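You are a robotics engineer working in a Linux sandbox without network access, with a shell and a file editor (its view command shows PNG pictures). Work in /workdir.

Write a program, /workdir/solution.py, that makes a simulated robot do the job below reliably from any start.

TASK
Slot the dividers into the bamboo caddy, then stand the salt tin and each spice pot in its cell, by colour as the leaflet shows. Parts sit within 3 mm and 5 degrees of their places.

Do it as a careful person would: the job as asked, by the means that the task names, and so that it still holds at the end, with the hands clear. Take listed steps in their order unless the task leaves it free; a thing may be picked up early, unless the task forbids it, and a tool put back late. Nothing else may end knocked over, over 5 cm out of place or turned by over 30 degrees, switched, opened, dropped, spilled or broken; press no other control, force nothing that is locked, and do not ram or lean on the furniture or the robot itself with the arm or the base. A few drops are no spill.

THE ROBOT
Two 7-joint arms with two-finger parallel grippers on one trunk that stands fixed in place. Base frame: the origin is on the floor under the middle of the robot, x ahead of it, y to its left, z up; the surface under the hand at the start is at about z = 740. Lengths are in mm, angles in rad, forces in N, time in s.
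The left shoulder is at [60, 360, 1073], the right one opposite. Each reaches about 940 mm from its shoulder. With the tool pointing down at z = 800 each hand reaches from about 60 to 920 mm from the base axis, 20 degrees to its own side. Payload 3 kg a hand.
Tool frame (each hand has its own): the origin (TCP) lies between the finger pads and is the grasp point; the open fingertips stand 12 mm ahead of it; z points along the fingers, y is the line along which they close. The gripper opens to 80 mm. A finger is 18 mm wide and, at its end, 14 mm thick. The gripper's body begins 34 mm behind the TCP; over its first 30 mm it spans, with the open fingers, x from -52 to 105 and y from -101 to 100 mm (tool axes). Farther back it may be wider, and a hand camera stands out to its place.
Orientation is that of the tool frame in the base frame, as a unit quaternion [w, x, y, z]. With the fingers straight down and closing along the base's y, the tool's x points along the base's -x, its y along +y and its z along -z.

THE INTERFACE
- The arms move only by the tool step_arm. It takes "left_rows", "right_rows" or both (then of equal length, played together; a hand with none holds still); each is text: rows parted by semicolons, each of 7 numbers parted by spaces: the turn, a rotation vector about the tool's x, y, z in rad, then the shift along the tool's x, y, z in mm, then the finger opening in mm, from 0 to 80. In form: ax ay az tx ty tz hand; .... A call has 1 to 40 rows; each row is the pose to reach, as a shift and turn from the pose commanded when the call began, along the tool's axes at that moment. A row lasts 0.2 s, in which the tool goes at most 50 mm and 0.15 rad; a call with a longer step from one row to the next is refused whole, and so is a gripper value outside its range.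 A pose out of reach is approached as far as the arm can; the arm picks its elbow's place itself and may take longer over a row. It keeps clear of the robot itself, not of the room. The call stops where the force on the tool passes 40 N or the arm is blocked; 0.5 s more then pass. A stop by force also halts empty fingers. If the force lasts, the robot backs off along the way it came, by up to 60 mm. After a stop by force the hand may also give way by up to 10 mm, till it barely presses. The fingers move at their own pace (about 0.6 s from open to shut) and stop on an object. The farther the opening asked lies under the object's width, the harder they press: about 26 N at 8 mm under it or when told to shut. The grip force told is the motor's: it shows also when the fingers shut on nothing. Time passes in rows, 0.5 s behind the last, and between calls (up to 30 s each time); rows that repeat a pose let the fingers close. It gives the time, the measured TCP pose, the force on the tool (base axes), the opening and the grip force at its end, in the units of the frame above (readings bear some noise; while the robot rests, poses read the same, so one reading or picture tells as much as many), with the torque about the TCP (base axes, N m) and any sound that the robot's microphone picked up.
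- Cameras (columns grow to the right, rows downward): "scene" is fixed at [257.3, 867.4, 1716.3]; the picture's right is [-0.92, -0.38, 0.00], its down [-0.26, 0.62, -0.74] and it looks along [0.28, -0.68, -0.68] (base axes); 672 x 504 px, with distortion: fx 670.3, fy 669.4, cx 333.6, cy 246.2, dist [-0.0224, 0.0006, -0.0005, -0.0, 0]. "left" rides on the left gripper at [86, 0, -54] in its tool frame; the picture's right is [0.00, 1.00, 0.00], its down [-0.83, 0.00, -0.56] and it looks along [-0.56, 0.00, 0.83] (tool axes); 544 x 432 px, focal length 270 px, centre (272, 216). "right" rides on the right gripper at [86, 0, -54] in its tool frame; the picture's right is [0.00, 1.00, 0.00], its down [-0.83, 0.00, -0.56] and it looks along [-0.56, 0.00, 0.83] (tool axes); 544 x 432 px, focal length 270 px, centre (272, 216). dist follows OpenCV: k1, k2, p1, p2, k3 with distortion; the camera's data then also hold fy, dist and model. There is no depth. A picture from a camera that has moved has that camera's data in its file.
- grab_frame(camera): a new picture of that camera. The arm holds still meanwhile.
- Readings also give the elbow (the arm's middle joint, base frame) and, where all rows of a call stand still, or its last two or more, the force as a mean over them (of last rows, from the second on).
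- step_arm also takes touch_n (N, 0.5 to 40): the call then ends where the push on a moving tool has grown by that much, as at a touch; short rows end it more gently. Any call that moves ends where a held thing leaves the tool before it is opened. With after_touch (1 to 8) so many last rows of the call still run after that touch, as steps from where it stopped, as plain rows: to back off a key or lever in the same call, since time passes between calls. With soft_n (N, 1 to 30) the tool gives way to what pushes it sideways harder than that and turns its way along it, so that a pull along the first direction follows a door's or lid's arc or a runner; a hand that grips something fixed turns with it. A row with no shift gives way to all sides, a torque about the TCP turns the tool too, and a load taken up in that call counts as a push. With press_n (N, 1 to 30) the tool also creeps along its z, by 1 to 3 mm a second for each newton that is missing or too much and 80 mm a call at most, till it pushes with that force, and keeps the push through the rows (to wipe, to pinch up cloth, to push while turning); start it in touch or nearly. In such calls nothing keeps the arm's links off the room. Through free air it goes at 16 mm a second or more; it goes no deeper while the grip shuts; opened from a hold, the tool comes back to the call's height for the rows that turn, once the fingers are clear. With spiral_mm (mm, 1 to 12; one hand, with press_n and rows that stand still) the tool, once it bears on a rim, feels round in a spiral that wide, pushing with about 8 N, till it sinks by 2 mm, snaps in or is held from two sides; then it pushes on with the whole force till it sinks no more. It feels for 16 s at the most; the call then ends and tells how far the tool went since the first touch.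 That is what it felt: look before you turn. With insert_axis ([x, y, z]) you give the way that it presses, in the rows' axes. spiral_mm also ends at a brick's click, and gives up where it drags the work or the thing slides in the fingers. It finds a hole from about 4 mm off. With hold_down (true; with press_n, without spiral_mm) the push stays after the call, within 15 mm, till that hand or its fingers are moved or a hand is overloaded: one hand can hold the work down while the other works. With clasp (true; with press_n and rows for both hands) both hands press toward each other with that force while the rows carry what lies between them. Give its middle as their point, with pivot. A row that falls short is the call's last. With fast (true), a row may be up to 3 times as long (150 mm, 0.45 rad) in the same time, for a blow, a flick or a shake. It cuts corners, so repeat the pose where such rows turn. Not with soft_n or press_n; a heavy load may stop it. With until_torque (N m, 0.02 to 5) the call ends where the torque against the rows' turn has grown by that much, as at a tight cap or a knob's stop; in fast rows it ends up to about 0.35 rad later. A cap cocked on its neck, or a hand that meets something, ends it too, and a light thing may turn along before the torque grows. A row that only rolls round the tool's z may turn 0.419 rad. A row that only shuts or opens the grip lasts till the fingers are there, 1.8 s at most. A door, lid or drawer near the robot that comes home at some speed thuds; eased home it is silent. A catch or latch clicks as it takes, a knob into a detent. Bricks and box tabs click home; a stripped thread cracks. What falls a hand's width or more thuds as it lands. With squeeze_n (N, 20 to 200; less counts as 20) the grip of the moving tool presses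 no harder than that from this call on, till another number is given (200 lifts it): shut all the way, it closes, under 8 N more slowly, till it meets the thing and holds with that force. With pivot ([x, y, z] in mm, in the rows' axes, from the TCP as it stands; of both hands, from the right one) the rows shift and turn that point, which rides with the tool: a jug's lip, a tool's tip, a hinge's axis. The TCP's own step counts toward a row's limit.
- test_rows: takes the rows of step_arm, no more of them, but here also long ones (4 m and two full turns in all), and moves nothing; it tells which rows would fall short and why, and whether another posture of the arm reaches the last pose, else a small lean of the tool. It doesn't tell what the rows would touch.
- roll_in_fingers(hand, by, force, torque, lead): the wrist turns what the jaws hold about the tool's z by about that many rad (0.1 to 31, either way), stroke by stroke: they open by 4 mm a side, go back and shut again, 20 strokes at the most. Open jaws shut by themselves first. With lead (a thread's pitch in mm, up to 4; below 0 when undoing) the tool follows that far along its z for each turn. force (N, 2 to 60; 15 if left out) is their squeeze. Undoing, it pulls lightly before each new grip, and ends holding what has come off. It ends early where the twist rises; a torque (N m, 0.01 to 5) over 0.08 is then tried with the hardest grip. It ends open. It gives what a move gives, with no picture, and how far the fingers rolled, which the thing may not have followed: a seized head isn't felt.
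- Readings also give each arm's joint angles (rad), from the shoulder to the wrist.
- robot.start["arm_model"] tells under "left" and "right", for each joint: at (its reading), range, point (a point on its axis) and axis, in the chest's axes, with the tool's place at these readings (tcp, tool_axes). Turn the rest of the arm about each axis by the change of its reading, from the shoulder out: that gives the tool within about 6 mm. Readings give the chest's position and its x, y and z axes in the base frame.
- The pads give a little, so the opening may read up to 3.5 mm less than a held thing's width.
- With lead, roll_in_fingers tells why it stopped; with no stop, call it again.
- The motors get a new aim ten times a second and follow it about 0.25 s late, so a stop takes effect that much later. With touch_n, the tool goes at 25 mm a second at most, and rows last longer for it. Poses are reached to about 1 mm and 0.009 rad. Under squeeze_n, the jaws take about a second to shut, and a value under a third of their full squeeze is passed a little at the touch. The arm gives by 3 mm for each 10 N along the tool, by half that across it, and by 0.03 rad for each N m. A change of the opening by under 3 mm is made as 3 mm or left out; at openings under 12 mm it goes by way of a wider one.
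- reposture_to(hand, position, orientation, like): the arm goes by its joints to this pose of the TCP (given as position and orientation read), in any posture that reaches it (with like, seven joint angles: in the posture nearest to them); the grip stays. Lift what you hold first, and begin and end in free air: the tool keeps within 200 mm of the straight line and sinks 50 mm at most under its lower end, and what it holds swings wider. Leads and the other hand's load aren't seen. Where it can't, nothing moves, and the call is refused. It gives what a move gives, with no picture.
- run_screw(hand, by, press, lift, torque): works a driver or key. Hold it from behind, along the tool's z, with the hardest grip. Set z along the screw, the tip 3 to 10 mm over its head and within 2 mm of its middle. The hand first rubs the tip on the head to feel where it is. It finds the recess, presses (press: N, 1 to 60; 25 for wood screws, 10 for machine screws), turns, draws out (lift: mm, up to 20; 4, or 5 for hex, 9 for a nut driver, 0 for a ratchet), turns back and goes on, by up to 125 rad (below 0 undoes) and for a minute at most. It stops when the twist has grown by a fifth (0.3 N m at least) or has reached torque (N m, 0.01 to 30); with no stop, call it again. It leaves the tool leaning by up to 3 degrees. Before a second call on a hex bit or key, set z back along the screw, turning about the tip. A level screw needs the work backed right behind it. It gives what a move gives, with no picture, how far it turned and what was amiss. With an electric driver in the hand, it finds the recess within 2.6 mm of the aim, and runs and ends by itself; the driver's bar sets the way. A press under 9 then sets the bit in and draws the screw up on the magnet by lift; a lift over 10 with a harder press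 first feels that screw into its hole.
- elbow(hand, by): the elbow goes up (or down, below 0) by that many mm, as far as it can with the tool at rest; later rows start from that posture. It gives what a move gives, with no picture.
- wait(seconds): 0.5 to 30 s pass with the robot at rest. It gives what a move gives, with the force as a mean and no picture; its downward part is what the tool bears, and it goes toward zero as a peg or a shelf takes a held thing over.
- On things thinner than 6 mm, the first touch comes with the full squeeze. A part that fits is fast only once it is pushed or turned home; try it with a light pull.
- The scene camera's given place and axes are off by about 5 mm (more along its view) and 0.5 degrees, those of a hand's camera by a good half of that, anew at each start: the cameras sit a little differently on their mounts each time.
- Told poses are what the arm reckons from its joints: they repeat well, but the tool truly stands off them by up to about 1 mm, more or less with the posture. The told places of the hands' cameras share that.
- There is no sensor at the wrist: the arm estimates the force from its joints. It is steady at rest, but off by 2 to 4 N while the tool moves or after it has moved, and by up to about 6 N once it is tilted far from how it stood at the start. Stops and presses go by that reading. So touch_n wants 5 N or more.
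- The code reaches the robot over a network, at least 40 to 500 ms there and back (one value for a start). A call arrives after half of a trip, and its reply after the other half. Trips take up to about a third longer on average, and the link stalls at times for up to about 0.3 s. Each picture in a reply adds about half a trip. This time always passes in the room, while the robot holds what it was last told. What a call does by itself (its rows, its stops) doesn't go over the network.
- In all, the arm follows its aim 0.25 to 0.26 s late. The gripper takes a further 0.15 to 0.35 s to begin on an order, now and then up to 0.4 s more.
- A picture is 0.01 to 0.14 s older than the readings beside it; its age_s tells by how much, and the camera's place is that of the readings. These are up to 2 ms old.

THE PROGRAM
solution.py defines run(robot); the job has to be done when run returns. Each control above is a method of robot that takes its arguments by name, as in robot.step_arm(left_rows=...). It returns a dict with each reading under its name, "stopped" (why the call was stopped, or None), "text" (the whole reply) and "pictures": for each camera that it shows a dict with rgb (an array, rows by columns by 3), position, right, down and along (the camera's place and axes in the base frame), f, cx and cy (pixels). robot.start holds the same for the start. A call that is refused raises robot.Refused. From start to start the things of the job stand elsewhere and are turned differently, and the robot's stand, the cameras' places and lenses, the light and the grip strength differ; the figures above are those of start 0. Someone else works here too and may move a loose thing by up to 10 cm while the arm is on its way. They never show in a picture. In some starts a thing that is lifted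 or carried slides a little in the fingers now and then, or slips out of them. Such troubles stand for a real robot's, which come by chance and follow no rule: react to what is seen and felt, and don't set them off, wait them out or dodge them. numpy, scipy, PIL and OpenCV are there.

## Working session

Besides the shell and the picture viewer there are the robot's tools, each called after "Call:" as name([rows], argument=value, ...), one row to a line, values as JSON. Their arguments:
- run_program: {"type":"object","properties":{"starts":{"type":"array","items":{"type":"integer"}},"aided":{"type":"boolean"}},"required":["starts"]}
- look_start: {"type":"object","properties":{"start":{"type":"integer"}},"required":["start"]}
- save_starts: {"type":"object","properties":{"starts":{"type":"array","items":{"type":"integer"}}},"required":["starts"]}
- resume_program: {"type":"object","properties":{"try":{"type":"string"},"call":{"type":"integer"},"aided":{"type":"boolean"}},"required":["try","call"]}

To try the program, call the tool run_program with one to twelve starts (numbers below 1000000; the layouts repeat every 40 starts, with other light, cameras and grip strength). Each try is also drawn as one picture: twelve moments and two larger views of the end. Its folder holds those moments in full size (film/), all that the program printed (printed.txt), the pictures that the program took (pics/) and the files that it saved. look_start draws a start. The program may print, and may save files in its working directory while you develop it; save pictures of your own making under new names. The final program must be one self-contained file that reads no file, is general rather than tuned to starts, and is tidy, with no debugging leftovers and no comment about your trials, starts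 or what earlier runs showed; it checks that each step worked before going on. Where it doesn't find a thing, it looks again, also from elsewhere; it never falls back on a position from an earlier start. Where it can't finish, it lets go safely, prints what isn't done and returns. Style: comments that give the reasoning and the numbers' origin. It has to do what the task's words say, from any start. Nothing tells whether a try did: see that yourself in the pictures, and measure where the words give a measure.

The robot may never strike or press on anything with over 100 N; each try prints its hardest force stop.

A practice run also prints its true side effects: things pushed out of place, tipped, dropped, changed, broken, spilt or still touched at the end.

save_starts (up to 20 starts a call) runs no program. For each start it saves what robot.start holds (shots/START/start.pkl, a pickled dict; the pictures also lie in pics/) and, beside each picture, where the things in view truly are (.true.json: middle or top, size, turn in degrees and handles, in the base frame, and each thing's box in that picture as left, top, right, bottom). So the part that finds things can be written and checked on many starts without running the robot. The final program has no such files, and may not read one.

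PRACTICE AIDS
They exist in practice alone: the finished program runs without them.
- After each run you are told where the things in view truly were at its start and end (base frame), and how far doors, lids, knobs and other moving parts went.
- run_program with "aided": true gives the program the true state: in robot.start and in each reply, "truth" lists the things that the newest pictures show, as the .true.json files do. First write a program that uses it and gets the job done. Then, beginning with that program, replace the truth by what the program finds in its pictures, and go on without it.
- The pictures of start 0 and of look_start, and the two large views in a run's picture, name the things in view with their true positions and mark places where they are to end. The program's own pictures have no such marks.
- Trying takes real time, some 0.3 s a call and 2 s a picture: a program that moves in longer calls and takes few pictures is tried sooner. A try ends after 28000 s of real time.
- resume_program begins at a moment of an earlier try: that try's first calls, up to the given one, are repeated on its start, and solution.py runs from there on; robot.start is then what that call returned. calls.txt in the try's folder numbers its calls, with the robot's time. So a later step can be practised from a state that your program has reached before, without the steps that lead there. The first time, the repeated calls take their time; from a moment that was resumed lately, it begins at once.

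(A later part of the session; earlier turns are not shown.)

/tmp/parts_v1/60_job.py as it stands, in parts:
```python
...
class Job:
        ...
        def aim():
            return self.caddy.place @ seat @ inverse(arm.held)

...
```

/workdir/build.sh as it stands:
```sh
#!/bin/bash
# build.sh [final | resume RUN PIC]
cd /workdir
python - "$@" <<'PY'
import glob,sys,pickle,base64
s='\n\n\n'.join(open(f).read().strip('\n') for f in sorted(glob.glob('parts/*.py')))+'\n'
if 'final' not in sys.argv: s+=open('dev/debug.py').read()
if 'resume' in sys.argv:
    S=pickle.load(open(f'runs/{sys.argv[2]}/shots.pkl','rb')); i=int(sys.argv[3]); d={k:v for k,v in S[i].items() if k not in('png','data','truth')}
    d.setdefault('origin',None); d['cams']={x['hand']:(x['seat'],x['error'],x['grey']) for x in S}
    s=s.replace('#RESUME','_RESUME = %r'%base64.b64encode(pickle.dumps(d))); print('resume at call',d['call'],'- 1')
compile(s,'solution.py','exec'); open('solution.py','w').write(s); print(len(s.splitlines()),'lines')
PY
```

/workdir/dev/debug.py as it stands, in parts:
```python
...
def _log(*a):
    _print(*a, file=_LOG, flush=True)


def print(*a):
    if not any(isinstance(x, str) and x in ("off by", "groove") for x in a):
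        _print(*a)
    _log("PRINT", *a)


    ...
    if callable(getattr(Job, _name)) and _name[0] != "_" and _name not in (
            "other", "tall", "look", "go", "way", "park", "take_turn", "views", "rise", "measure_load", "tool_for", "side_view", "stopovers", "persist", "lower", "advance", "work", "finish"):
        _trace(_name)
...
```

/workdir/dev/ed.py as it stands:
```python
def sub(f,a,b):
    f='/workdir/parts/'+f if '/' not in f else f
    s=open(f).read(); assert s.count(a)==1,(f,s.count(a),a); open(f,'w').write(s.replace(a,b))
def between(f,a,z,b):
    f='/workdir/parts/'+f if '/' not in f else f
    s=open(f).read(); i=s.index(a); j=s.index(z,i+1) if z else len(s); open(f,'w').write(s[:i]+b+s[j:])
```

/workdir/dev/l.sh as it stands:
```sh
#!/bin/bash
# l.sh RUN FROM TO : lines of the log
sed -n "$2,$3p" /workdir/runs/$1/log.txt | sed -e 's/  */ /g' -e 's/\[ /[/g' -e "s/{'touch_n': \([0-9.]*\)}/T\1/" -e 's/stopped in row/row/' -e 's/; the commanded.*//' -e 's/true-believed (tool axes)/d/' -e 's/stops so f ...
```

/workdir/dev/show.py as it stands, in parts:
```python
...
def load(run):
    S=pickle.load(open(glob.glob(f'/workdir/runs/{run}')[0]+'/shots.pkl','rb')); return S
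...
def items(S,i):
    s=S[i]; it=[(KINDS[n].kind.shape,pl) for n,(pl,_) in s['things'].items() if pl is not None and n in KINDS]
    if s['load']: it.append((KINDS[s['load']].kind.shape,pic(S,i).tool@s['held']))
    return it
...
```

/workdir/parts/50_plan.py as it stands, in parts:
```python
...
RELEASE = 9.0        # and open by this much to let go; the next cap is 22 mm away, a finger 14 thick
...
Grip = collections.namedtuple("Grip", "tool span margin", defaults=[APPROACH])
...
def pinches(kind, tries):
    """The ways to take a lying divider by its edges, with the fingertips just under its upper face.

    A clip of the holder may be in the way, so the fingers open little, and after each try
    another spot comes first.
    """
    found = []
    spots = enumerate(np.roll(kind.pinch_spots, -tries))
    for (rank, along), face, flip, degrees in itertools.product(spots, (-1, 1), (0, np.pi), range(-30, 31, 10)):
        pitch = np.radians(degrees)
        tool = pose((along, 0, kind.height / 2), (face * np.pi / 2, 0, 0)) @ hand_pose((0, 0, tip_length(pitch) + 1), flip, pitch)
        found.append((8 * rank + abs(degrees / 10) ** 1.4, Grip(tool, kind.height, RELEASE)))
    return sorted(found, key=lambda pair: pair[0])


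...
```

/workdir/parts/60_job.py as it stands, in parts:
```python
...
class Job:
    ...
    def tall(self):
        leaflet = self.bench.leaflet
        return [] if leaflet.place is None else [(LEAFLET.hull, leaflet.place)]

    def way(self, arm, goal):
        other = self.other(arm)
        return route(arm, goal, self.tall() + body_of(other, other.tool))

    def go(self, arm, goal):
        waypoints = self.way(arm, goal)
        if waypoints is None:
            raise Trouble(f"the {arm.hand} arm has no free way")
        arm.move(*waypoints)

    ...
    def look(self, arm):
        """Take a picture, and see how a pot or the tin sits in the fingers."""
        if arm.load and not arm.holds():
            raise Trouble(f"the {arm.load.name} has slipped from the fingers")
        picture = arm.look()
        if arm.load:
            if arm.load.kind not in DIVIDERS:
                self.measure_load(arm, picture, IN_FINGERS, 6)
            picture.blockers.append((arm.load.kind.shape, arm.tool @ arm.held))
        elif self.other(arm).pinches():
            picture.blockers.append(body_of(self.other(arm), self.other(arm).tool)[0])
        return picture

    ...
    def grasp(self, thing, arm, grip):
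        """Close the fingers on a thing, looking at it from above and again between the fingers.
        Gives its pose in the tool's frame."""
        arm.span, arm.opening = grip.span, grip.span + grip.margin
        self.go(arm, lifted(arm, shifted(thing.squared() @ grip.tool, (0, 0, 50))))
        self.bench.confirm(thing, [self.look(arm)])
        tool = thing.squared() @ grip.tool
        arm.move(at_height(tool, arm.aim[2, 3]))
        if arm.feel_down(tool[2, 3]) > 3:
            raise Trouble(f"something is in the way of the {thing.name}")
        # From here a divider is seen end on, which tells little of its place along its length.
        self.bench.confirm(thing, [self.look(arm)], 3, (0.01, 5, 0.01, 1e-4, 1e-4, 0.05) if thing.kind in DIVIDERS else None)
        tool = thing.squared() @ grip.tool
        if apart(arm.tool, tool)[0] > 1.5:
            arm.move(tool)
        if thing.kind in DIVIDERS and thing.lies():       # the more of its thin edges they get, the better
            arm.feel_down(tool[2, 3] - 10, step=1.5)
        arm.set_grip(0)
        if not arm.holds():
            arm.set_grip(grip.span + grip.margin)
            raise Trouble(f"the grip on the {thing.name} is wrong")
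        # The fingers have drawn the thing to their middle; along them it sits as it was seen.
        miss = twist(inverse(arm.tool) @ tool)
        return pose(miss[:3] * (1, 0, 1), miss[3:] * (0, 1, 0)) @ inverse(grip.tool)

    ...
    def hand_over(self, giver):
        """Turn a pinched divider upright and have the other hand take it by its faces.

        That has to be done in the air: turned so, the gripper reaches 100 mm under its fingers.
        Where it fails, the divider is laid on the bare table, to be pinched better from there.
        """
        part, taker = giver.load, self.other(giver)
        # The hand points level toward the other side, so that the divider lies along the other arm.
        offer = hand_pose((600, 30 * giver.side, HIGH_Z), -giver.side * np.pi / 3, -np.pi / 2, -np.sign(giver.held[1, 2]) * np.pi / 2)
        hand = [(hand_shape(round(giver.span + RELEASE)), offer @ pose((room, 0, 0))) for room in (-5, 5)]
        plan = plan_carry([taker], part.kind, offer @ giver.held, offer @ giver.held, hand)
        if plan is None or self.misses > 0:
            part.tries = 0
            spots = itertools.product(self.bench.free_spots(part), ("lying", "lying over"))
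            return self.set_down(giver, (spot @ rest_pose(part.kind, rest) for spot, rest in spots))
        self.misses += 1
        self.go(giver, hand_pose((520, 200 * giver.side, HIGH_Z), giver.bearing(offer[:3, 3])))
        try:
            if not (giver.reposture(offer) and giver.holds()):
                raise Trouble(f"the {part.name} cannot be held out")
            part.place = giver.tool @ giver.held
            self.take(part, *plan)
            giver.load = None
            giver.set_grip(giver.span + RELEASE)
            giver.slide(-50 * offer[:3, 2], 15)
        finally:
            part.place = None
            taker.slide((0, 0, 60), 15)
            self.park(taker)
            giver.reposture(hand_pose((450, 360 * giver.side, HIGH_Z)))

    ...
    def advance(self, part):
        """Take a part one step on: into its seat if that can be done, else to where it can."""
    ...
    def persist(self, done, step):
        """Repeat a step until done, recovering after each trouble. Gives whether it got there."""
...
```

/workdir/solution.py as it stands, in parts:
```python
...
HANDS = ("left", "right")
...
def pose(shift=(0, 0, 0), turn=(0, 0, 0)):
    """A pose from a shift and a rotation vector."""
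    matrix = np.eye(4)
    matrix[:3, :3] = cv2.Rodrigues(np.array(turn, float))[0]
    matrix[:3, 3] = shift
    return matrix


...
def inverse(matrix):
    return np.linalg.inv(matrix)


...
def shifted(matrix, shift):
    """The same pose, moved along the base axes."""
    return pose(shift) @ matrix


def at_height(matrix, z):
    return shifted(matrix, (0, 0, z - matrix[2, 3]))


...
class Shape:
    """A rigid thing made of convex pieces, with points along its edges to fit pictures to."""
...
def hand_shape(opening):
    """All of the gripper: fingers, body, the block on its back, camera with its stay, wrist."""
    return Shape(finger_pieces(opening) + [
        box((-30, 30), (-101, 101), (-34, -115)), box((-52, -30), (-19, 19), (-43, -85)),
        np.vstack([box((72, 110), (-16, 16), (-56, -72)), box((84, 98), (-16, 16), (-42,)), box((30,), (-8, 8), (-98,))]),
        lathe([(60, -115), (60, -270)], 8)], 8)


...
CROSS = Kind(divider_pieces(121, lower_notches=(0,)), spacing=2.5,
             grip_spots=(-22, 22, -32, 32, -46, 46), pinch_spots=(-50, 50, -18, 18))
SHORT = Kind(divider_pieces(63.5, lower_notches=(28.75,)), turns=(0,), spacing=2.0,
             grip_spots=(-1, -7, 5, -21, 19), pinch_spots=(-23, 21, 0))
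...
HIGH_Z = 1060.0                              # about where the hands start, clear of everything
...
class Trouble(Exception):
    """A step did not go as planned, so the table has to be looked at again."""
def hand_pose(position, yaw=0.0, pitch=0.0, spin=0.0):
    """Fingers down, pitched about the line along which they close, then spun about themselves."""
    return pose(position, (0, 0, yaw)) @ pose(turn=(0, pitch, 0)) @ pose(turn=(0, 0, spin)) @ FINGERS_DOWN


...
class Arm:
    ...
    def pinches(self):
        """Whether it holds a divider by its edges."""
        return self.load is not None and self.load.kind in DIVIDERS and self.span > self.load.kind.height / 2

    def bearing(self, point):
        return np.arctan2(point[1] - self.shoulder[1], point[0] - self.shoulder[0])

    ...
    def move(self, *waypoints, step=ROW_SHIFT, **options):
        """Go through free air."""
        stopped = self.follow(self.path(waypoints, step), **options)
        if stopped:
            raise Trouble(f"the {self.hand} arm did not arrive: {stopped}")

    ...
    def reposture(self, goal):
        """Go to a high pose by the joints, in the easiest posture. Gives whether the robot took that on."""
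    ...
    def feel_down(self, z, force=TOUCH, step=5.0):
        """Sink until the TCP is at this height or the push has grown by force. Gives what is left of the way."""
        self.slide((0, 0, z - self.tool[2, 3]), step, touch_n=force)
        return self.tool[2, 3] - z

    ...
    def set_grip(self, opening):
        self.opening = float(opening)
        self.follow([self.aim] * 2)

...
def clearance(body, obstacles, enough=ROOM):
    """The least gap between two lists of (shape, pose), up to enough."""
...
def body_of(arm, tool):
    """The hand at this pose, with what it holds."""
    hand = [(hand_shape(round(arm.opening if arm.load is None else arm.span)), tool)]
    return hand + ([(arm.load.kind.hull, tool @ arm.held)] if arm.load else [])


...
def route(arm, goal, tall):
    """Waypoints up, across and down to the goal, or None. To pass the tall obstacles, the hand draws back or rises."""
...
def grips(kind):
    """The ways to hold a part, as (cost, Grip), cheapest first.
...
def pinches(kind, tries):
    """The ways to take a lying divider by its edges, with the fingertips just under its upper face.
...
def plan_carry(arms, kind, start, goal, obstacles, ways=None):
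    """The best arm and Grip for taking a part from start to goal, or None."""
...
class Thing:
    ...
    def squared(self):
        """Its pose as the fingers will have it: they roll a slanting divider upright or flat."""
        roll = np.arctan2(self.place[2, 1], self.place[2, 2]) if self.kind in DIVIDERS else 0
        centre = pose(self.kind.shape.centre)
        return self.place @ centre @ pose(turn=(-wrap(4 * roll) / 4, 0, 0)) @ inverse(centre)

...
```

```bash
cd /workdir && cat > dev/t16.py <<'EOF'
exec(open('/workdir/solution.py').read())
import pickle,time
np.set_printoptions(precision=1,suppress=True)
st=pickle.load(open('/workdir/shots/1/start.pkl','rb'))
class R: start=st
arms=[Arm(R,h) for h in HANDS]
giver,taker=arms
for x,y,z,yaw in itertools.product((600,680),(30,100),(985,1030),(60,90)):
  line=[]
  for name,kind in dict(cross=CROSS,short=SHORT).items():
    out=[]
    for cost,g in pinches(kind,0):
        held=inverse(g.tool)
        if held[2,1]<0: continue
        pitch=np.degrees(np.arcsin(g.tool[0,2]))
        if abs(round(pitch)) not in (0,) or (kind is SHORT and abs(g.tool[0,3])<5): continue
        offer = hand_pose((x, y * giver.side, z), -giver.side * np.radians(yaw), -np.pi / 2, -np.sign(held[1, 2]) * np.pi / 2)
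        hand = [(hand_shape(49), offer @ pose((room, 0, 0))) for room in (-5, 5)]
        pl=offer@held
        plan=plan_carry([taker],kind,pl,pl,hand)
        out.append('%.0f/%.0f'%(np.degrees(np.arcsin(plan[1].tool[0,2])),clearance([(hand_shape(30),pl@plan[1].tool)],[(hand_shape(49),offer)],50)) if plan else '-')
    line.append(' '.join(out))
  print(x,y,z,yaw,' | '.join(line))
# what limits the gap for the short one
g=pinches(SHORT,0)
for cost,g in g[:4]:
  held=inverse(g.tool); offer = hand_pose((600,30,1000), -np.pi/3, -np.pi / 2, -np.sign(held[1, 2]) * np.pi / 2); pl=offer@held
  for c,t in grips(SHORT):
    if t.tool[0,3]==19 and abs(t.tool[0,2]+np.sin(np.radians(40)))<.01:
        A,B=hand_shape(30),hand_shape(49)
        r=sorted((round(float(clearance([(Shape([p],4),pl@t.tool)],[(Shape([q],4),offer)],50)),1),i,j) for i,p in enumerate(A.pieces) for j,q in enumerate(B.pieces))
        print(held[1,2].round(),held[2,1].round(),'taker cam',t.tool[0,0].round(1),r[:4])
EOF
python dev/t16.py
```

```text
600 30 985 60 -0/19 -0/15 -0/11 -0/11 -20/14 -20/14 - - | -40/8 -40/3 - -
600 30 985 90 -0/19 -0/15 0/15 0/19 -20/14 -20/14 10/10 10/10 | -40/8 -40/3 - -
600 30 1030 60 -0/19 -0/15 -10/15 -10/15 -20/14 -20/14 - - | -40/8 -40/3 - -
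600 30 1030 90 -0/19 -0/15 0/15 0/19 -20/14 -20/14 - - | -40/8 -40/3 - -
600 100 985 60 -0/19 -0/15 - - -20/14 -20/14 - - | -40/8 -40/3 - -
600 100 985 90 -0/19 -0/15 -10/15 -10/15 -20/14 -20/14 - - | -40/8 -40/3 - -
600 100 1030 60 -0/19 -0/15 - - -20/14 -20/14 - - | -40/8 -40/3 - -
600 100 1030 90 -0/19 -0/15 - - -20/14 -20/14 - - | -40/8 -40/3 - -
680 30 985 60 -0/19 -0/15 - - -20/14 -20/14 - - | -40/8 -40/3 - -
680 30 985 90 -0/19 -0/15 - - -20/14 -20/14 - - | -40/8 -40/3 - -
680 30 1030 60 -0/19 -0/15 - - -20/14 -20/14 - - | -40/8 -40/3 - -
680 30 1030 90 -0/19 -0/15 - - -20/14 -20/14 - - | -40/8 -40/3 - -
680 100 985 60 -0/19 -0/15 - - -20/14 -20/14 - - | -40/8 -40/3 - -
680 100 985 90 -0/19 -0/15 - - -20/14 -20/14 - - | -40/8 -40/3 - -
680 100 1030 60 -0/19 -0/15 - - -20/14 -20/14 - - | -40/8 -40/3 - -
680 100 1030 90 -0/19 -0/15 - - -20/14 -20/14 - - | -40/8 -40/3 - -
-1.0 -1.0 taker cam 0.8 [(8.5, 4, 4), (13.1, 1, 4), (14.0, 1, 5), (17.5, 4, 5)]
-1.0 -1.0 taker cam -0.8 [(8.5, 4, 4), (13.1, 3, 4), (14.0, 3, 5), (17.5, 4, 5)]
1.0 -1.0 taker cam 0.8 [(3.6, 4, 6), (8.5, 4, 4), (13.1, 1, 4), (17.2, 1, 6)]
1.0 -1.0 taker cam -0.8 [(3.6, 4, 6), (8.5, 4, 4), (13.1, 3, 4), (17.2, 3, 6)]
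1.0 1.0 taker cam 0.8 [(8.5, 4, 4), (13.1, 3, 4), (14.0, 3, 5), (17.5, 4, 5)]
1.0 1.0 taker cam -0.8 [(8.5, 4, 4), (13.1, 1, 4), (14.0, 1, 5), (17.5, 4, 5)]
-1.0 1.0 taker cam 0.8 [(3.6, 4, 6), (8.5, 4, 4), (13.1, 3, 4), (17.2, 3, 6)]
-1.0 1.0 taker cam -0.8 [(3.6, 4, 6), (8.5, 4, 4), (13.1, 1, 4), (17.2, 1, 6)]
```

```bash
cd /workdir && python - <<'EOF'
exec(open('dev/ed.py').read())
sub('50_plan.py','''    another spot comes first.
''','''    another spot comes first. Leaning toward its middle, with the camera away from that, the hand
    leaves the most room for the other one.
''')
sub('50_plan.py','''        found.append((8 * rank + abs(degrees / 10) ** 1.4, Grip(tool, kind.height, RELEASE)))''',
'''        crowding = int(tool[0, 0] * along < 0) + int(tool[0, 2] * along > 0.1)
        found.append((8 * rank + 6 * crowding + abs(degrees / 10) ** 1.4, Grip(tool, kind.height, RELEASE)))''')
EOF
./build.sh final; cat > dev/t16.py <<'EOF'
exec(open('/workdir/solution.py').read())
import pickle,time
np.set_printoptions(precision=1,suppress=True)
st=pickle.load(open('/workdir/shots/1/start.pkl','rb'))
class R: start=st
arms=[Arm(R,h) for h in HANDS]
giver,taker=arms
for x,y,z,yaw in itertools.product((460,520),(-100,-40),(985,1030),(90,105)):
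  line=[]
  for name,kind in dict(cross=CROSS,short=SHORT).items():
    out=[]
    for cost,g in pinches(kind,0):
        held=inverse(g.tool)
        if held[2,1]<0 or g.tool[0,0]*g.tool[0,3]<=0: continue
        pitch=np.degrees(np.arcsin(g.tool[0,2]))*-np.sign(g.tool[0,3])
        if round(pitch) not in (0,20): continue
        offer = hand_pose((x, y * giver.side, z), -giver.side * np.radians(yaw), -np.pi / 2, -np.sign(held[1, 2]) * np.pi / 2)
        hand = [(hand_shape(49), offer @ pose((room, 0, 0))) for room in (-5, 5)]
        pl=offer@held
        plan=plan_carry([taker],kind,pl,pl,hand)
        out.append('%.0f/%.0f'%(np.degrees(np.arcsin(plan[1].tool[0,2])),clearance([(hand_shape(30),pl@plan[1].tool)],[(hand_shape(49),offer)],50)) if plan else '-')
    line.append(' '.join(out))
  print(x,y,z,yaw,' | '.join(line))
EOF
python dev/t16.py
```

```text
1744 lines
460 -100 985 90 -0/19 -0/14 10/16 0/14 -20/14 -0/12 20/14 0/12 | -40/8 -30/14 40/8 30/14
460 -100 985 105 -0/19 -0/14 0/19 0/14 -20/14 -0/12 20/14 0/12 | -40/8 -30/14 40/8 30/14
460 -100 1030 90 -0/19 -0/14 10/16 0/14 -20/14 -0/12 20/14 0/12 | -40/8 -30/14 40/8 30/14
460 -100 1030 105 -0/19 -0/14 0/19 0/14 -20/14 -0/12 20/14 0/12 | -40/8 -30/14 40/8 30/14
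460 -40 985 90 -0/19 -0/14 0/19 0/14 -20/14 -0/12 20/14 0/12 | -40/8 -30/14 40/8 30/14
460 -40 985 105 -0/19 -0/14 0/19 0/14 -20/14 -0/12 20/14 0/12 | -40/8 -30/14 40/8 30/14
460 -40 1030 90 -0/19 -0/14 0/19 0/14 -20/14 -0/12 20/14 0/12 | -40/8 -30/14 40/8 30/14
460 -40 1030 105 -0/19 -0/14 0/19 0/14 -20/14 -0/12 20/14 0/12 | -40/8 -30/14 40/8 30/14
520 -100 985 90 -0/19 -0/14 10/16 0/14 -20/14 -0/12 20/14 10/19 | -40/8 -30/14 40/8 30/14
520 -100 985 105 -0/19 -0/14 0/19 0/14 -20/14 -0/12 20/14 0/12 | -40/8 -30/14 40/8 30/14
520 -100 1030 90 -0/19 -0/14 10/16 0/14 -20/14 -0/12 20/14 10/19 | -40/8 -30/14 40/8 30/14
520 -100 1030 105 -0/19 -0/14 0/19 0/14 -20/14 -0/12 20/14 0/12 | -40/8 -30/14 40/8 30/14
520 -40 985 90 -0/19 -0/14 0/19 0/14 -20/14 -0/12 20/14 0/12 | -40/8 -30/14 40/8 30/14
520 -40 985 105 -0/19 -0/14 0/19 0/14 -20/14 -0/12 20/14 0/12 | -40/8 -30/14 40/8 30/14
520 -40 1030 90 -0/19 -0/14 0/19 0/14 -20/14 -0/12 20/14 0/12 | -40/8 -30/14 40/8 30/14
520 -40 1030 105 -0/19 -0/14 0/19 0/14 -20/14 -0/12 20/14 0/12 | -40/8 -30/14 40/8 30/14
```

```bash
cd /workdir && python - <<'EOF'
exec(open('dev/ed.py').read())
sub('60_job.py','''        # The hand points level toward the other side, so that the divider lies along the other arm.
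        offer = hand_pose((600, 30 * giver.side, HIGH_Z), -giver.side * np.pi / 3, -np.pi / 2, -np.sign(giver.held[1, 2]) * np.pi / 2)
''','''        # The hand points level across the table, near enough for the other one to lean either way.
        offer = hand_pose((500, -50 * giver.side, 1030), -giver.side * np.pi / 2, -np.pi / 2, -np.sign(giver.held[1, 2]) * np.pi / 2)
''')
sub('60_job.py','''        self.go(giver, hand_pose((520, 200 * giver.side, HIGH_Z), giver.bearing(offer[:3, 3])))
''','''        aside = hand_pose((500, 200 * giver.side, HIGH_Z), giver.bearing(offer[:3, 3]))
        self.go(giver, aside)
''')
sub('60_job.py','''giver.reposture(hand_pose((450, 360 * giver.side, HIGH_Z)))''','''giver.reposture(aside)''')
sub('60_job.py','''        tool = thing.squared() @ grip.tool
        arm.move(at_height(tool, arm.aim[2, 3]))
        if arm.feel_down(tool[2, 3]) > 3:
            raise Trouble(f"something is in the way of the {thing.name}")
''','''        tool = thing.squared() @ grip.tool
        if clearance(body_of(arm, tool), self.other_body(arm)[:1]) < 3:       # the robot keeps only its arms apart
            raise Trouble(f"the other hand is too near the {thing.name}")
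        arm.move(at_height(tool, arm.aim[2, 3]))
        if arm.feel_down(tool[2, 3]) > 3:
            raise Trouble(f"something is in the way of the {thing.name}")
''')
sub('60_job.py','''    def way(self, arm, goal):
        other = self.other(arm)
        return route(arm, goal, self.tall() + body_of(other, other.tool))
''','''    def other_body(self, arm):
        return body_of(self.other(arm), self.other(arm).tool)

    def way(self, arm, goal):
        return route(arm, goal, self.tall() + self.other_body(arm))
''')
sub('60_job.py','''body_of(self.other(arm), self.other(arm).tool)[0])
''','''self.other_body(arm)[0])
''')
s=open('dev/debug.py').read().replace('"other", "tall",','"other", "other_body", "take", "tall",'); open('dev/debug.py','w').write(s)
EOF
cat > dev/x3.py <<'EOF'

# practice only: drop each divider once so that it falls over, and stop after the dividers
import random as _random
_pick, _dropped = Job.pick, set()
def _pick2(self, part, arm, grip):
    _pick(self, part, arm, grip)
    if part.name in _dropped or arm.pinches(): return
    _dropped.add(part.name)
    rnd = _random.Random(part.name + str(int(arm.robot.start["left_position"][0] * 10)))
    across = part.origin[:3, 1]
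    here = arm.aim
    arm.move(shifted(here, across * rnd.uniform(-25, 25) + part.origin[:3, 0] * rnd.uniform(-10, 10) + (0, 0, -20)) @ pose(turn=(rnd.choice((-1, 1)) * rnd.uniform(0.3, 0.45), 0, rnd.uniform(-0.2, 0.2))))
    arm.load = None
    arm.set_grip(20); arm.set_grip(20); arm.move(here); arm.set_grip(0)
    t = arm.robot.grab_frame(camera="scene").get("truth") or []
    _log("DROPPED", part.name, [(u["name"][:5], u["centre"], u["tilt"], u["yaw"]) for u in t if "divider" in u["name"]])
    raise Trouble("DROP " + part.name)
Job.pick = _pick2
def _work(self):
    if self.persist(lambda: self.surveyed, self.survey):
        for part in self.bench.dividers:
            if not self.persist(lambda: part.seated, lambda: self.advance(part)): return
Job.work = _work
EOF
./build.sh && cat dev/x3.py >> solution.py
```

```text
1913 lines
```

Call:
run_program(starts=[19,1,3,32], aided=true)

```text
start 19: the program ran to its end; ended at 751 s after 321 calls; force stops 0; side effects: none; picture: runs/026_start19/film.png
truly, at the start (base frame, mm): bamboo caddy middle [719.0, 47.0, 763.0], turned -80.0 degrees; long divider middle [682.0, 344.0, 768.0], turned -10.0 degrees; cross divider middle [625.0, 308.0, 768.0], turned -10.0 degrees; cross divider middle [617.0, 264.0, 768.0], turned -10.0 degrees; short divider middle [752.0, 263.0, 768.0], turned -10.0 degrees; paprika pot middle [566.0, -260.0, 783.0], turned -49.0 degrees; turmeric pot middle [734.0, -156.0, 783.0], turned 83.0 degrees; oregano pot middle [834.0, -265.0, 783.0], turned -155.0 degrees; cumin pot middle [474.0, -41.0, 783.0], turned -18.0 degrees; pepper pot middle [582.0, -159.0, 783.0], turned -100.0 degrees; juniper pot middle [467.0, -136.0, 783.0], turned 61.0 degrees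; sea salt tin middle [545.0, 70.0, 781.0], turned -74.0 degrees; pulp strainer middle [595.0, -430.0, 755.0], turned -90.0 degrees; divider holder middle [674.0, 299.0, 749.0], turned -100.0 degrees; spouted juice bowl middle [716.0, -521.0, 762.0], turned -102.0 degrees; drip dish middle [555.0, -575.0, 749.0], turned -90.0 degrees
truly, at the end (base frame, mm): bamboo caddy middle [719.0, 47.0, 763.0], turned -80.0 degrees; long divider middle [531.0, 177.0, 743.0], turned 138.0 degrees; cross divider middle [625.0, 308.0, 768.0], turned -10.0 degrees; cross divider middle [617.0, 264.0, 768.0], turned -10.0 degrees; short divider middle [752.0, 263.0, 768.0], turned -10.0 degrees; paprika pot middle [566.0, -260.0, 783.0], turned -49.0 degrees; turmeric pot middle [734.0, -156.0, 783.0], turned 83.0 degrees; oregano pot middle [834.0, -265.0, 783.0], turned -155.0 degrees; cumin pot middle [474.0, -41.0, 783.0], turned -18.0 degrees; pepper pot middle [582.0, -159.0, 783.0], turned -100.0 degrees; juniper pot middle [467.0, -136.0, 783.0], turned 61.0 degrees; sea salt tin middle [544.0, 70.0, 781.0], turned -74.0 degrees; pulp strainer middle [595.0, -430.0, 755.0], turned -90.0 degrees; drip dish middle [555.0, -575.0, 749.0], turned -90.0 degrees
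Trying again: DROP long divider.
Trying again: the long divider cannot be held out.
Trying again: the long divider cannot be held out.
Trying again: the long divider cannot be held out.
Trying again: the long divider cannot be held out.
Trying again: the long divider is not where it was.
Trying again: the long divider cannot be held out.
Trying again: the long divider cannot be held out.
Trying again: the long divider cannot be held out.
Trying again: the long divider cannot be held out.
Trying again: there is no room to put the long divider down.
Trying again: there is no room to put the long divider down.
Trying again: there is no room to put the long divider down.
Trying again: there is no room to put the long divider down.
Trying again: there is no room to put the long divider down.
Trying again: there is no room to put the long divider down.
Trying again: there is no room to put the long divider down.
Trying again: there is no room to put the long divider down.
Trying again: there is no room to put the long divider down.
Trying again: there is no room to put the long divider down.
Not done. Not in the caddy: long divider, left cross divider, right cross divider, short divider, salt tin, black pot, blue pot, red pot, yellow pot, green pot, orange pot
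[321 calls, 80 pictures, robot 751.0 s, real 1484 s]

start 1: the program ran to its end; ended at 1005 s after 481 calls; force stops 1, the hardest at 40 N; side effects: none; picture: runs/026_start1/film.png
truly, at the start (base frame, mm): bamboo caddy middle [680.0, 121.0, 763.0], turned 101.0 degrees; long divider middle [639.0, 437.0, 768.0], turned -14.0 degrees; cross divider middle [579.0, 406.0, 768.0], turned -14.0 degrees; cross divider middle [569.0, 362.0, 768.0], turned -14.0 degrees; short divider middle [703.0, 352.0, 768.0], turned -14.0 degrees; paprika pot middle [631.0, -161.0, 783.0], turned -94.0 degrees; turmeric pot middle [777.0, -83.0, 783.0], turned -118.0 degrees; oregano pot middle [760.0, -177.0, 783.0], turned -173.0 degrees; cumin pot middle [468.0, 2.0, 783.0], turned -166.0 degrees; pepper pot middle [601.0, -58.0, 783.0], turned -91.0 degrees; juniper pot middle [537.0, -159.0, 783.0], turned -163.0 degrees; sea salt tin middle [475.0, 149.0, 781.0], turned -133.0 degrees; pulp strainer middle [595.0, -330.0, 755.0], turned -90.0 degrees; divider holder middle [628.0, 393.0, 749.0], turned -104.0 degrees
truly, at the end (base frame, mm): bamboo caddy middle [681.0, 122.0, 763.0], turned 101.0 degrees; long divider middle [681.0, 122.0, 766.0], turned 101.0 degrees; cross divider middle [670.0, 181.0, 766.0], turned -169.0 degrees; cross divider middle [693.0, 63.0, 766.0], turned 11.0 degrees; short divider middle [709.0, 127.0, 766.0], turned -169.0 degrees; paprika pot middle [631.0, -161.0, 783.0], turned -94.0 degrees; turmeric pot middle [777.0, -83.0, 783.0], turned -118.0 degrees; oregano pot middle [760.0, -177.0, 783.0], turned -173.0 degrees; cumin pot middle [468.0, 2.0, 783.0], turned -166.0 degrees; pepper pot middle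 [601.0, -58.0, 783.0], turned -91.0 degrees; juniper pot middle [537.0, -159.0, 783.0], turned -163.0 degrees; sea salt tin middle [475.0, 149.0, 781.0], turned -133.0 degrees; drip dish middle [555.0, -475.0, 749.0], turned -90.0 degrees; pulp strainer middle [595.0, -330.0, 755.0], turned -90.0 degrees; divider holder middle [629.0, 393.0, 749.0], turned -104.0 degrees
Trying again: DROP long divider.
Trying again: the long divider is not where it was.
Trying again: DROP left cross divider.
Trying again: something is in the way of the left cross divider.
Trying again: the grip on the left cross divider is wrong.
Trying again: something is in the way of the left cross divider.
Trying again: something is in the way of the left cross divider.
Trying again: the grip on the left cross divider is wrong.
Trying again: the left cross divider cannot be held out.
Trying again: DROP right cross divider.
Trying again: DROP short divider.
Not done. Not in the caddy: salt tin, black pot, blue pot, red pot, yellow pot, green pot, orange pot
[481 calls, 128 pictures, robot 1004.7 s, real 2167 s]

start 3: the program ran to its end; ended at 326 s after 144 calls; force stops 0; side effects: none; picture: runs/026_start3/film.png
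truly, at the start (base frame, mm): bamboo caddy middle [664.0, 116.0, 763.0], turned -88.0 degrees; long divider middle [626.0, 397.0, 768.0], turned -4.0 degrees; cross divider middle [573.0, 356.0, 768.0], turned -4.0 degrees; cross divider middle [570.0, 311.0, 768.0], turned -4.0 degrees; short divider middle [705.0, 324.0, 768.0], turned -4.0 degrees; paprika pot middle [610.0, -186.0, 783.0], turned -66.0 degrees; turmeric pot middle [744.0, -122.0, 783.0], turned 2.0 degrees; oregano pot middle [799.0, -219.0, 783.0], turned 20.0 degrees; cumin pot middle [536.0, 1.0, 783.0], turned -103.0 degrees; pepper pot middle [627.0, -98.0, 783.0], turned -129.0 degrees; juniper pot middle [384.0, -2.0, 783.0], turned -106.0 degrees; sea salt tin middle [537.0, 171.0, 781.0], turned -108.0 degrees; divider holder middle [623.0, 352.0, 749.0], turned -94.0 degrees; pulp strainer middle [595.0, -330.0, 755.0], turned -90.0 degrees; spouted juice bowl middle [716.0, -421.0, 762.0], turned -102.0 degrees; leaflet middle [892.0, 154.0, 873.0], turned -92.0 degrees
truly, at the end (base frame, mm): bamboo caddy middle [664.0, 116.0, 763.0], turned -88.0 degrees; long divider middle [638.0, 451.0, 743.0], turned 2.0 degrees; cross divider middle [574.0, 356.0, 768.0], turned -4.0 degrees; cross divider middle [571.0, 311.0, 768.0], turned -4.0 degrees; short divider middle [706.0, 326.0, 768.0], turned -4.0 degrees; paprika pot middle [610.0, -186.0, 783.0], turned -66.0 degrees; turmeric pot middle [744.0, -122.0, 783.0], turned 2.0 degrees; oregano pot middle [799.0, -219.0, 783.0], turned 20.0 degrees; cumin pot middle [536.0, 1.0, 783.0], turned -103.0 degrees; pepper pot middle [627.0, -98.0, 783.0], turned -129.0 degrees; juniper pot middle [384.0, -2.0, 783.0], turned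 -106.0 degrees; sea salt tin middle [537.0, 171.0, 781.0], turned -108.0 degrees; drip dish middle [555.0, -475.0, 749.0], turned -90.0 degrees; pulp strainer middle [595.0, -330.0, 755.0], turned -90.0 degrees; divider holder middle [625.0, 353.0, 749.0], turned -94.0 degrees
Trying again: DROP long divider.
Trying again: something is in the way of the long divider.
Trying again: something is in the way of the long divider.
Trying again: something is in the way of the long divider.
Trying again: something is in the way of the long divider.
Trying again: something is in the way of the long divider.
Trying again: something is in the way of the long divider.
Trying again: something is in the way of the long divider.
Trying again: something is in the way of the long divider.
Trying again: something is in the way of the long divider.
Not done. Not in the caddy: long divider, left cross divider, right cross divider, short divider, salt tin, black pot, blue pot, red pot, yellow pot, green pot, orange pot
[144 calls, 48 pictures, robot 326.0 s, real 581 s]

start 32: the program ran to its end; ended at 700 s after 340 calls; force stops 0; side effects: none; picture: runs/026_start32/film.png
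truly, at the start (base frame, mm): bamboo caddy middle [811.0, 19.0, 763.0], turned -86.0 degrees; long divider middle [767.0, 321.0, 768.0], turned -2.0 degrees; cross divider middle [716.0, 277.0, 768.0], turned -2.0 degrees; cross divider middle [715.0, 232.0, 768.0], turned -2.0 degrees; short divider middle [849.0, 251.0, 768.0], turned -2.0 degrees; paprika pot middle [628.0, -317.0, 783.0], turned 5.0 degrees; turmeric pot middle [840.0, -170.0, 783.0], turned -20.0 degrees; oregano pot middle [816.0, -359.0, 783.0], turned -79.0 degrees; cumin pot middle [539.0, 19.0, 783.0], turned 156.0 degrees; pepper pot middle [730.0, -201.0, 783.0], turned -88.0 degrees; juniper pot middle [611.0, -183.0, 783.0], turned -178.0 degrees; sea salt tin middle [606.0, 113.0, 781.0], turned -165.0 degrees; divider holder middle [766.0, 276.0, 749.0], turned -92.0 degrees; pulp strainer middle [695.0, -430.0, 755.0], turned -90.0 degrees; drip dish middle [655.0, -575.0, 749.0], turned -90.0 degrees
truly, at the end (base frame, mm): bamboo caddy middle [811.0, 19.0, 763.0], turned -86.0 degrees; long divider middle [532.0, 175.0, 796.0], turned -43.0 degrees; cross divider middle [716.0, 277.0, 768.0], turned -1.0 degrees; cross divider middle [715.0, 232.0, 768.0], turned -1.0 degrees; short divider middle [849.0, 251.0, 768.0], turned -1.0 degrees; paprika pot middle [628.0, -317.0, 783.0], turned 5.0 degrees; turmeric pot middle [840.0, -170.0, 783.0], turned -20.0 degrees; oregano pot middle [816.0, -359.0, 783.0], turned -79.0 degrees; cumin pot middle [539.0, 19.0, 783.0], turned 156.0 degrees; pepper pot middle [730.0, -201.0, 783.0], turned -88.0 degrees; juniper pot middle [611.0, -183.0, 783.0], turned -178.0 degrees; sea salt tin middle [607.0, 113.0, 781.0], turned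 -165.0 degrees
Trying again: DROP long divider.
Trying again: the long divider cannot be held out.
Trying again: the long divider cannot be held out.
Trying again: the long divider cannot be held out.
Trying again: the long divider cannot be held out.
Trying again: the long divider cannot be held out.
Trying again: the long divider cannot be held out.
Trying again: the long divider cannot be held out.
Trying again: the long divider cannot be held out.
Trying again: the long divider cannot be held out.
Trying again: there is no room to put the long divider down.
Trying again: there is no room to put the long divider down.
Trying again: there is no room to put the long divider down.
Trying again: there is no room to put the long divider down.
Trying again: there is no room to put the long divider down.
Trying again: there is no room to put the long divider down.
Trying again: there is no room to put the long divider down.
Trying again: there is no room to put the long divider down.
Trying again: there is no room to put the long divider down.
Trying again: there is no room to put the long divider down.
Not done. Not in the caddy: long divider, left cross divider, right cross divider, short divider, salt tin, black pot, blue pot, red pot, yellow pot, green pot, orange pot
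[340 calls, 82 pictures, robot 699.6 s, real 1375 s]
```

```bash
cd /workdir; grep -n "HAND_OVER\|reposture\|PRINT\|DROPPED\|STOP stopped.*40 N\|SET_DOWN" runs/026_start1/log.txt | cut -c1-200 | head -60; n=$(grep -n "HAND_OVER" runs/026_start19/log.txt | head -1 | cut -d: -f1); W=230 dev/l.sh 026_start19 $((n-16)) $((n+14))
```

```text
75:DROPPED long divider [('long ', [642.0, 419.0, 758.0], 110, -14.0), ('cross', [580.0, 406.0, 768.0], 0, -14.0), ('cross', [568.0, 362.0, 768.0], 0, -14.0), ('short', [703.0, 352.0, 768.0], 0, -14.0
76:PRINT Trying again: DROP long divider.
124:HAND_OVER left
127:  #54 reposture_to t: 128.1 | left_position: [500.3, -49.8, 1030.2] | left_orientation: [-0.001, -0.001, 0.707, -0.707] | left_contact_force: [3.9, 6.7, -1.4] | left_ft_torque: [-0.13, -0.23, -0.2
138:  #62 reposture_to t: 149.0 | left_position: [500.4, 200.3, 1060.5] | left_orientation: [-0.002, 0.366, 0.931, -0.002] | left_contact_force: [1.1, 0.7, -0.6] | left_ft_torque: [-0.03, -0.2, 0.1] |
139:PRINT Trying again: the long divider is not where it was.
172:HAND_OVER left
173:SET_DOWN left 
230:HAND_OVER right
233:  #94 reposture_to t: 226.8 | left_position: [349.8, 430.0, 1059.0] | left_orientation: [0.003, 0.002, 1.0, 0.001] | left_contact_force: [-0.6, 1.6, -2.4] | left_ft_torque: [-0.04, -0.22, 0.11] | 
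248:  #106 reposture_to t: 251.9 | left_position: [350.0, 429.7, 1058.6] | left_orientation: [0.001, 0.003, 1.0, 0.002] | left_contact_force: [-0.4, 0.0, -2.2] | left_ft_torque: [0.08, -0.32, 0.12] | 
325:DROPPED left cross divider [('long ', [680.0, 120.0, 766.0], 0, 101.0), ('cross', [580.0, 407.0, 768.0], 7, -14.0), ('cross', [546.0, 372.0, 770.0], 73, -61.0), ('short', [703.0, 352.0, 768.0], 0,
326:PRINT Trying again: DROP left cross divider.
367:PRINT Trying again: something is in the way of the left cross divider.
411:PRINT Trying again: the grip on the left cross divider is wrong.
452:PRINT Trying again: something is in the way of the left cross divider.
488:PRINT Trying again: something is in the way of the left cross divider.
529:  #216 t472.8 l n2 last[-0 -0 0 0 0 0 0]  [476.0, 363.9, 760.8] w 7.6 F [-1.3, 1.6, -2.0] q[0.4 0.4 -0.3 2.6 0.6 0.2 -1.1] STOP stopped in row 1 (left hand): the force on the tool passed its limit
531:PRINT Trying again: the grip on the left cross divider is wrong.
572:  #231 t507.4 l n7 last[-0 -0 -0 1.65 0 9.7 49] {'touch_n': 7.0} [468.9, 351.0, 754.0] w 48.8 F [-1.0, 2.6, -0.6] q[0.4 0.4 -0.2 2.5 1.5 0.1 -1.8] STOP stopped in row 5 (left hand): the force on t
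576:HAND_OVER left
582:  #240 reposture_to t: 521.3 | left_position: [499.8, 199.6, 1060.2] | left_orientation: [-0.001, 0.364, 0.931, 0.0] | left_contact_force: [-0.5, 1.7, -2.1] | left_ft_torque: [-0.11, -0.04, 0.1] |
583:PRINT Trying again: the left cross divider cannot be held out.
590:HAND_OVER left
591:SET_DOWN left 
639:  #264 t573.5 r n8 last[0 -0 0 0.021 0 10.5 49] {'touch_n': 7.0} [406.3, -67.7, 752.1] w 49.0 F [1.9, 0.4, 0.2] q[0.9 0.5 -0.2 2.5 0.4 0.2 0.4] STOP stopped in row 5 (right hand): the force on the
643:HAND_OVER right
646:  #269 reposture_to t: 587.8 | left_position: [352.0, 430.6, 1059.5] | left_orientation: [0.001, 0.002, 1.0, 0.001] | left_contact_force: [-0.2, 1.7, -3.4] | left_ft_torque: [-0.15, -0.11, 0.09] |
661:  #281 reposture_to t: 613.1 | left_position: [351.2, 431.0, 1059.3] | left_orientation: [0.0, 0.002, 1.0, 0.002] | left_contact_force: [0.5, 1.0, -0.9] | left_ft_torque: [-0.07, -0.01, 0.01] | le
738:DROPPED right cross divider [('long ', [680.0, 120.0, 766.0], 0, 101.0), ('cross', [539.0, 395.0, 761.0], 90, -68.0), ('cross', [692.0, 61.0, 766.0], 0, 11.0), ('short', [704.0, 351.0, 768.0], 0, 
739:PRINT Trying again: DROP right cross divider.
779:  #339 t715.1 l n7 last[-0 0 -0 -0.026 0 9.87 49] {'touch_n': 7.0} [520.7, 440.8, 770.2] w 49.0 F [1.0, 0.4, -1.9] q[-0.2 0.4 0.0 2.5 -0.1 0.2 -1.3] STOP stopped in row 6 (left hand): the force on
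783:HAND_OVER left
786:  #344 reposture_to t: 726.5 | left_position: [500.1, -49.9, 1030.1] | left_orientation: [0.0, -0.001, -0.707, 0.708] | left_contact_force: [3.2, 6.5, -2.0] | left_ft_torque: [-0.24, -0.03, -0.25]
801:  #356 reposture_to t: 750.7 | left_position: [500.1, 200.4, 1059.9] | left_orientation: [0.001, 0.367, 0.93, 0.001] | left_contact_force: [0.1, 0.7, -2.5] | left_ft_torque: [0.12, 0.07, -0.02] | 
865:  #386 reposture_to t: 806.8 | left_position: [600.2, 381.6, 1060.3] | left_orientation: [-0.002, -0.021, 1.0, -0.001] | left_contact_force: [-1.0, 1.8, -1.0] | left_ft_torque: [-0.08, -0.11, -0.0
887:DROPPED short divider [('long ', [681.0, 121.0, 766.0], 0, 101.0), ('cross', [670.0, 180.0, 766.0], 0, -169.0), ('cross', [692.0, 62.0, 766.0], 0, 11.0), ('short', [669.0, 461.0, 749.0], 92, 87.0)
888:PRINT Trying again: DROP short divider.
927:  #415 t860.8 l n7 last[0 -0 -0 -1.73 -0 9.96 49] {'touch_n': 7.0} [669.5, 441.8, 762.1] w 49.0 F [2.5, 1.5, -1.1] q[-0.1 0.7 -0.1 1.9 0.4 0.6 1.0] STOP stopped in row 6 (left hand): the force on 
931:HAND_OVER left
934:  #420 reposture_to t: 875.1 | left_position: [499.9, -49.9, 1029.9] | left_orientation: [-0.001, -0.001, -0.707, 0.707] | left_contact_force: [3.1, 7.2, -2.2] | left_ft_torque: [-0.26, -0.11, -0.
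949:  #432 reposture_to t: 899.3 | left_position: [499.9, 200.1, 1059.8] | left_orientation: [-0.001, 0.367, 0.93, -0.001] | left_contact_force: [-0.4, 0.6, -2.4] | left_ft_torque: [0.08, -0.18, 0.06]
952:SET_DOWN right 
957:  #438 t919.3 r n19 last[0 0 0 -18.1 0 21.7 0] {'touch_n': 7.0} [419.3, -120.4, 773.3] w 6.0 F [0.8, -1.0, 0.6] q[1.1 0.5 -0.3 2.2 -0.4 0.9 -0.5] STOP stopped in row 19 (right hand): the force on 
1051:PRINT Not done. Not in the caddy: salt tin, black pot, blue pot, red pot, yellow pot, green pot, orange pot
 fit long walnut pics[14] S0.67 n185 moved [0.24 0.07 -0.28] [-0.04 -0.12 0.01] err [0.04 0.79 -1.33] dyaw 0.5 
 fit long None pics[14] S0.67 n185 moved [0.24 0.07 -0.28] [-0.04 -0.12 0.01] err [0.04 0.79 -1.33] dyaw 0.5 
PICK long divider left 
GRASP long divider left 
 #44 t114.8 l n22 last[0.002 -0 2.78 -26.4 -27 -0.012 49] [692.9, 312.2, 874.2] w 48.8 F [1.4, -1.0, 2.0] q[-0.3 0.5 0.4 1.9 -0.3 0.8 -1.4] 
 #45 t118.8 l n14 last[0.003 -0.001 1.64 8.96 20.5 -0.019 49] [714.5, 319.0, 874.6] w 48.8 F [0.6, -1.5, 0.6] q[-0.5 0.7 0.7 1.8 -0.5 0.9 -2.9] 
 #46 PIC 15 left 
 fit long walnut pics[15] S0.92 n290 moved [-0.07 -0.33 -0.39] [0.01 0.09 -0.03] err [0.2 1.15 -1.01] dyaw 0.4 
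 #47 t121.1 l n2 last[0 -0 0.002 0.047 -0.32 -0 49] [714.5, 319.0, 874.6] w 48.8 F [0.7, -1.4, 0.6] q[-0.5 0.7 0.7 1.8 -0.5 0.9 -2.9] 
 #48 t126.3 l n21 last[-0 -0 -0 0.261 0 102 49] T7.0 [714.3, 319.3, 773.2] w 48.8 F [0.7, -0.6, 0.4] q[-0.4 0.9 0.6 1.7 -0.6 0.7 -2.9] 
 #49 PIC 16 left 
 fit long walnut pics[16] S0.95 n234 moved [0. -0. -0.1] [0. 0.02 0. ] err [0.21 1.26 -1. ] dyaw 0.4 
 #50 t129.5 l n7 last[-0 -0 -0 0.025 0 9.72 49] T7.0 [714.0, 319.1, 763.2] w 48.8 F [0.0, -0.5, 0.6] q[-0.4 0.9 0.5 1.7 -0.6 0.7 -2.9] 
 #51 t131.4 l n2 last[-0 -0 -0 0 0 -0 0] [713.8, 319.1, 763.1] w 39.3 F [-0.3, -0.3, 1.6] q[-0.4 0.9 0.5 1.7 -0.6 0.7 -2.9] 
 #52 t134.2 l n9 last[-0 -0 -0 -0.286 0 -111 0] [714.0, 319.2, 874.1] w 39.3 F [0.5, -2.3, 0.9] q[-0.5 0.7 0.7 1.8 -0.5 0.9 -2.9] 
PUT left
HAND_OVER left
 #53 t139.6 l n21 last[-0.003 0.001 -2.58 -189 157 -185 0] [499.7, 200.6, 1060.4] w 39.3 F [1.2, -2.6, 1.2] q[-0.4 -0.3 0.7 2.3 0.2 1.0 -0.6] 
 #54 t140.7 l n1 last[0 0 0 0 0 0 0] [499.4, 200.5, 1060.2] w 39.3 F [1.1, -2.5, 1.1] q[-0.4 -0.3 0.7 2.3 0.2 1.0 -0.6] 
 #56 t143.2 r n5 last[0 0 0 0 0 -60 80] [349.9, -430.3, 1120.1] w 80.0 F [0.1, 0.4, -2.8] q[-0.6 -0.9 0.3 2.7 0.2 1.3 -0.4] 
 #57 t144.7 r n3 last[0 0 0 0 0 60 80] [350.0, -430.3, 1059.9] w 80.0 F [-0.6, -1.3, -0.8] q[-0.6 -0.8 0.3 2.8 0.2 1.2 -0.5] 
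 #58 t145.9 l n1 last[0 0 0 0 0 0 0] [499.4, 200.5, 1060.2] w 39.3 F [1.2, -2.5, 1.5] q[-0.4 -0.3 0.7 2.3 0.2 1.0 -0.6] 
 #59 reposture_to t: 148.8 | left_position: [500.3, 200.2, 1060.4] | left_orientation: [0.002, 0.367, 0.93, -0.003] | left_contact_force: [2.4, 0.2, 0.6] | left_ft_torque: [-0.18, 0.46, -0.1] | left_grip_width: 39.3 | left_grasp_f
PRINT Trying again: the long divider cannot be held out.
RECOVER
 #60 t150.2 l n2 last[-0 -0 -0 -0 0 0 0] [500.3, 200.1, 1060.3] w 39.3 F [2.0, 0.4, 0.5] q[0.7 -0.2 -0.3 2.3 -0.1 1.0 -0.3] 
 #61 t151.7 l n2 last[-0 -0 -0 -0 0 0 0] [500.3, 200.1, 1060.3] w 39.3 F [2.0, 0.4, 0.5] q[0.7 -0.2 -0.3 2.3 -0.1 1.0 -0.3] 
 #62 PIC 17 left held long divider: d [-0.35 -0.15 -1.48] tilt 90
 fit caddy wood pics[17] S1.00 n61 moved [-0.47 -0.76 -0. ] [0. -0.01 -0.47] err [-1.53 0.48 -1.73] dyaw -0.7 
PUT left
HAND_OVER left
```

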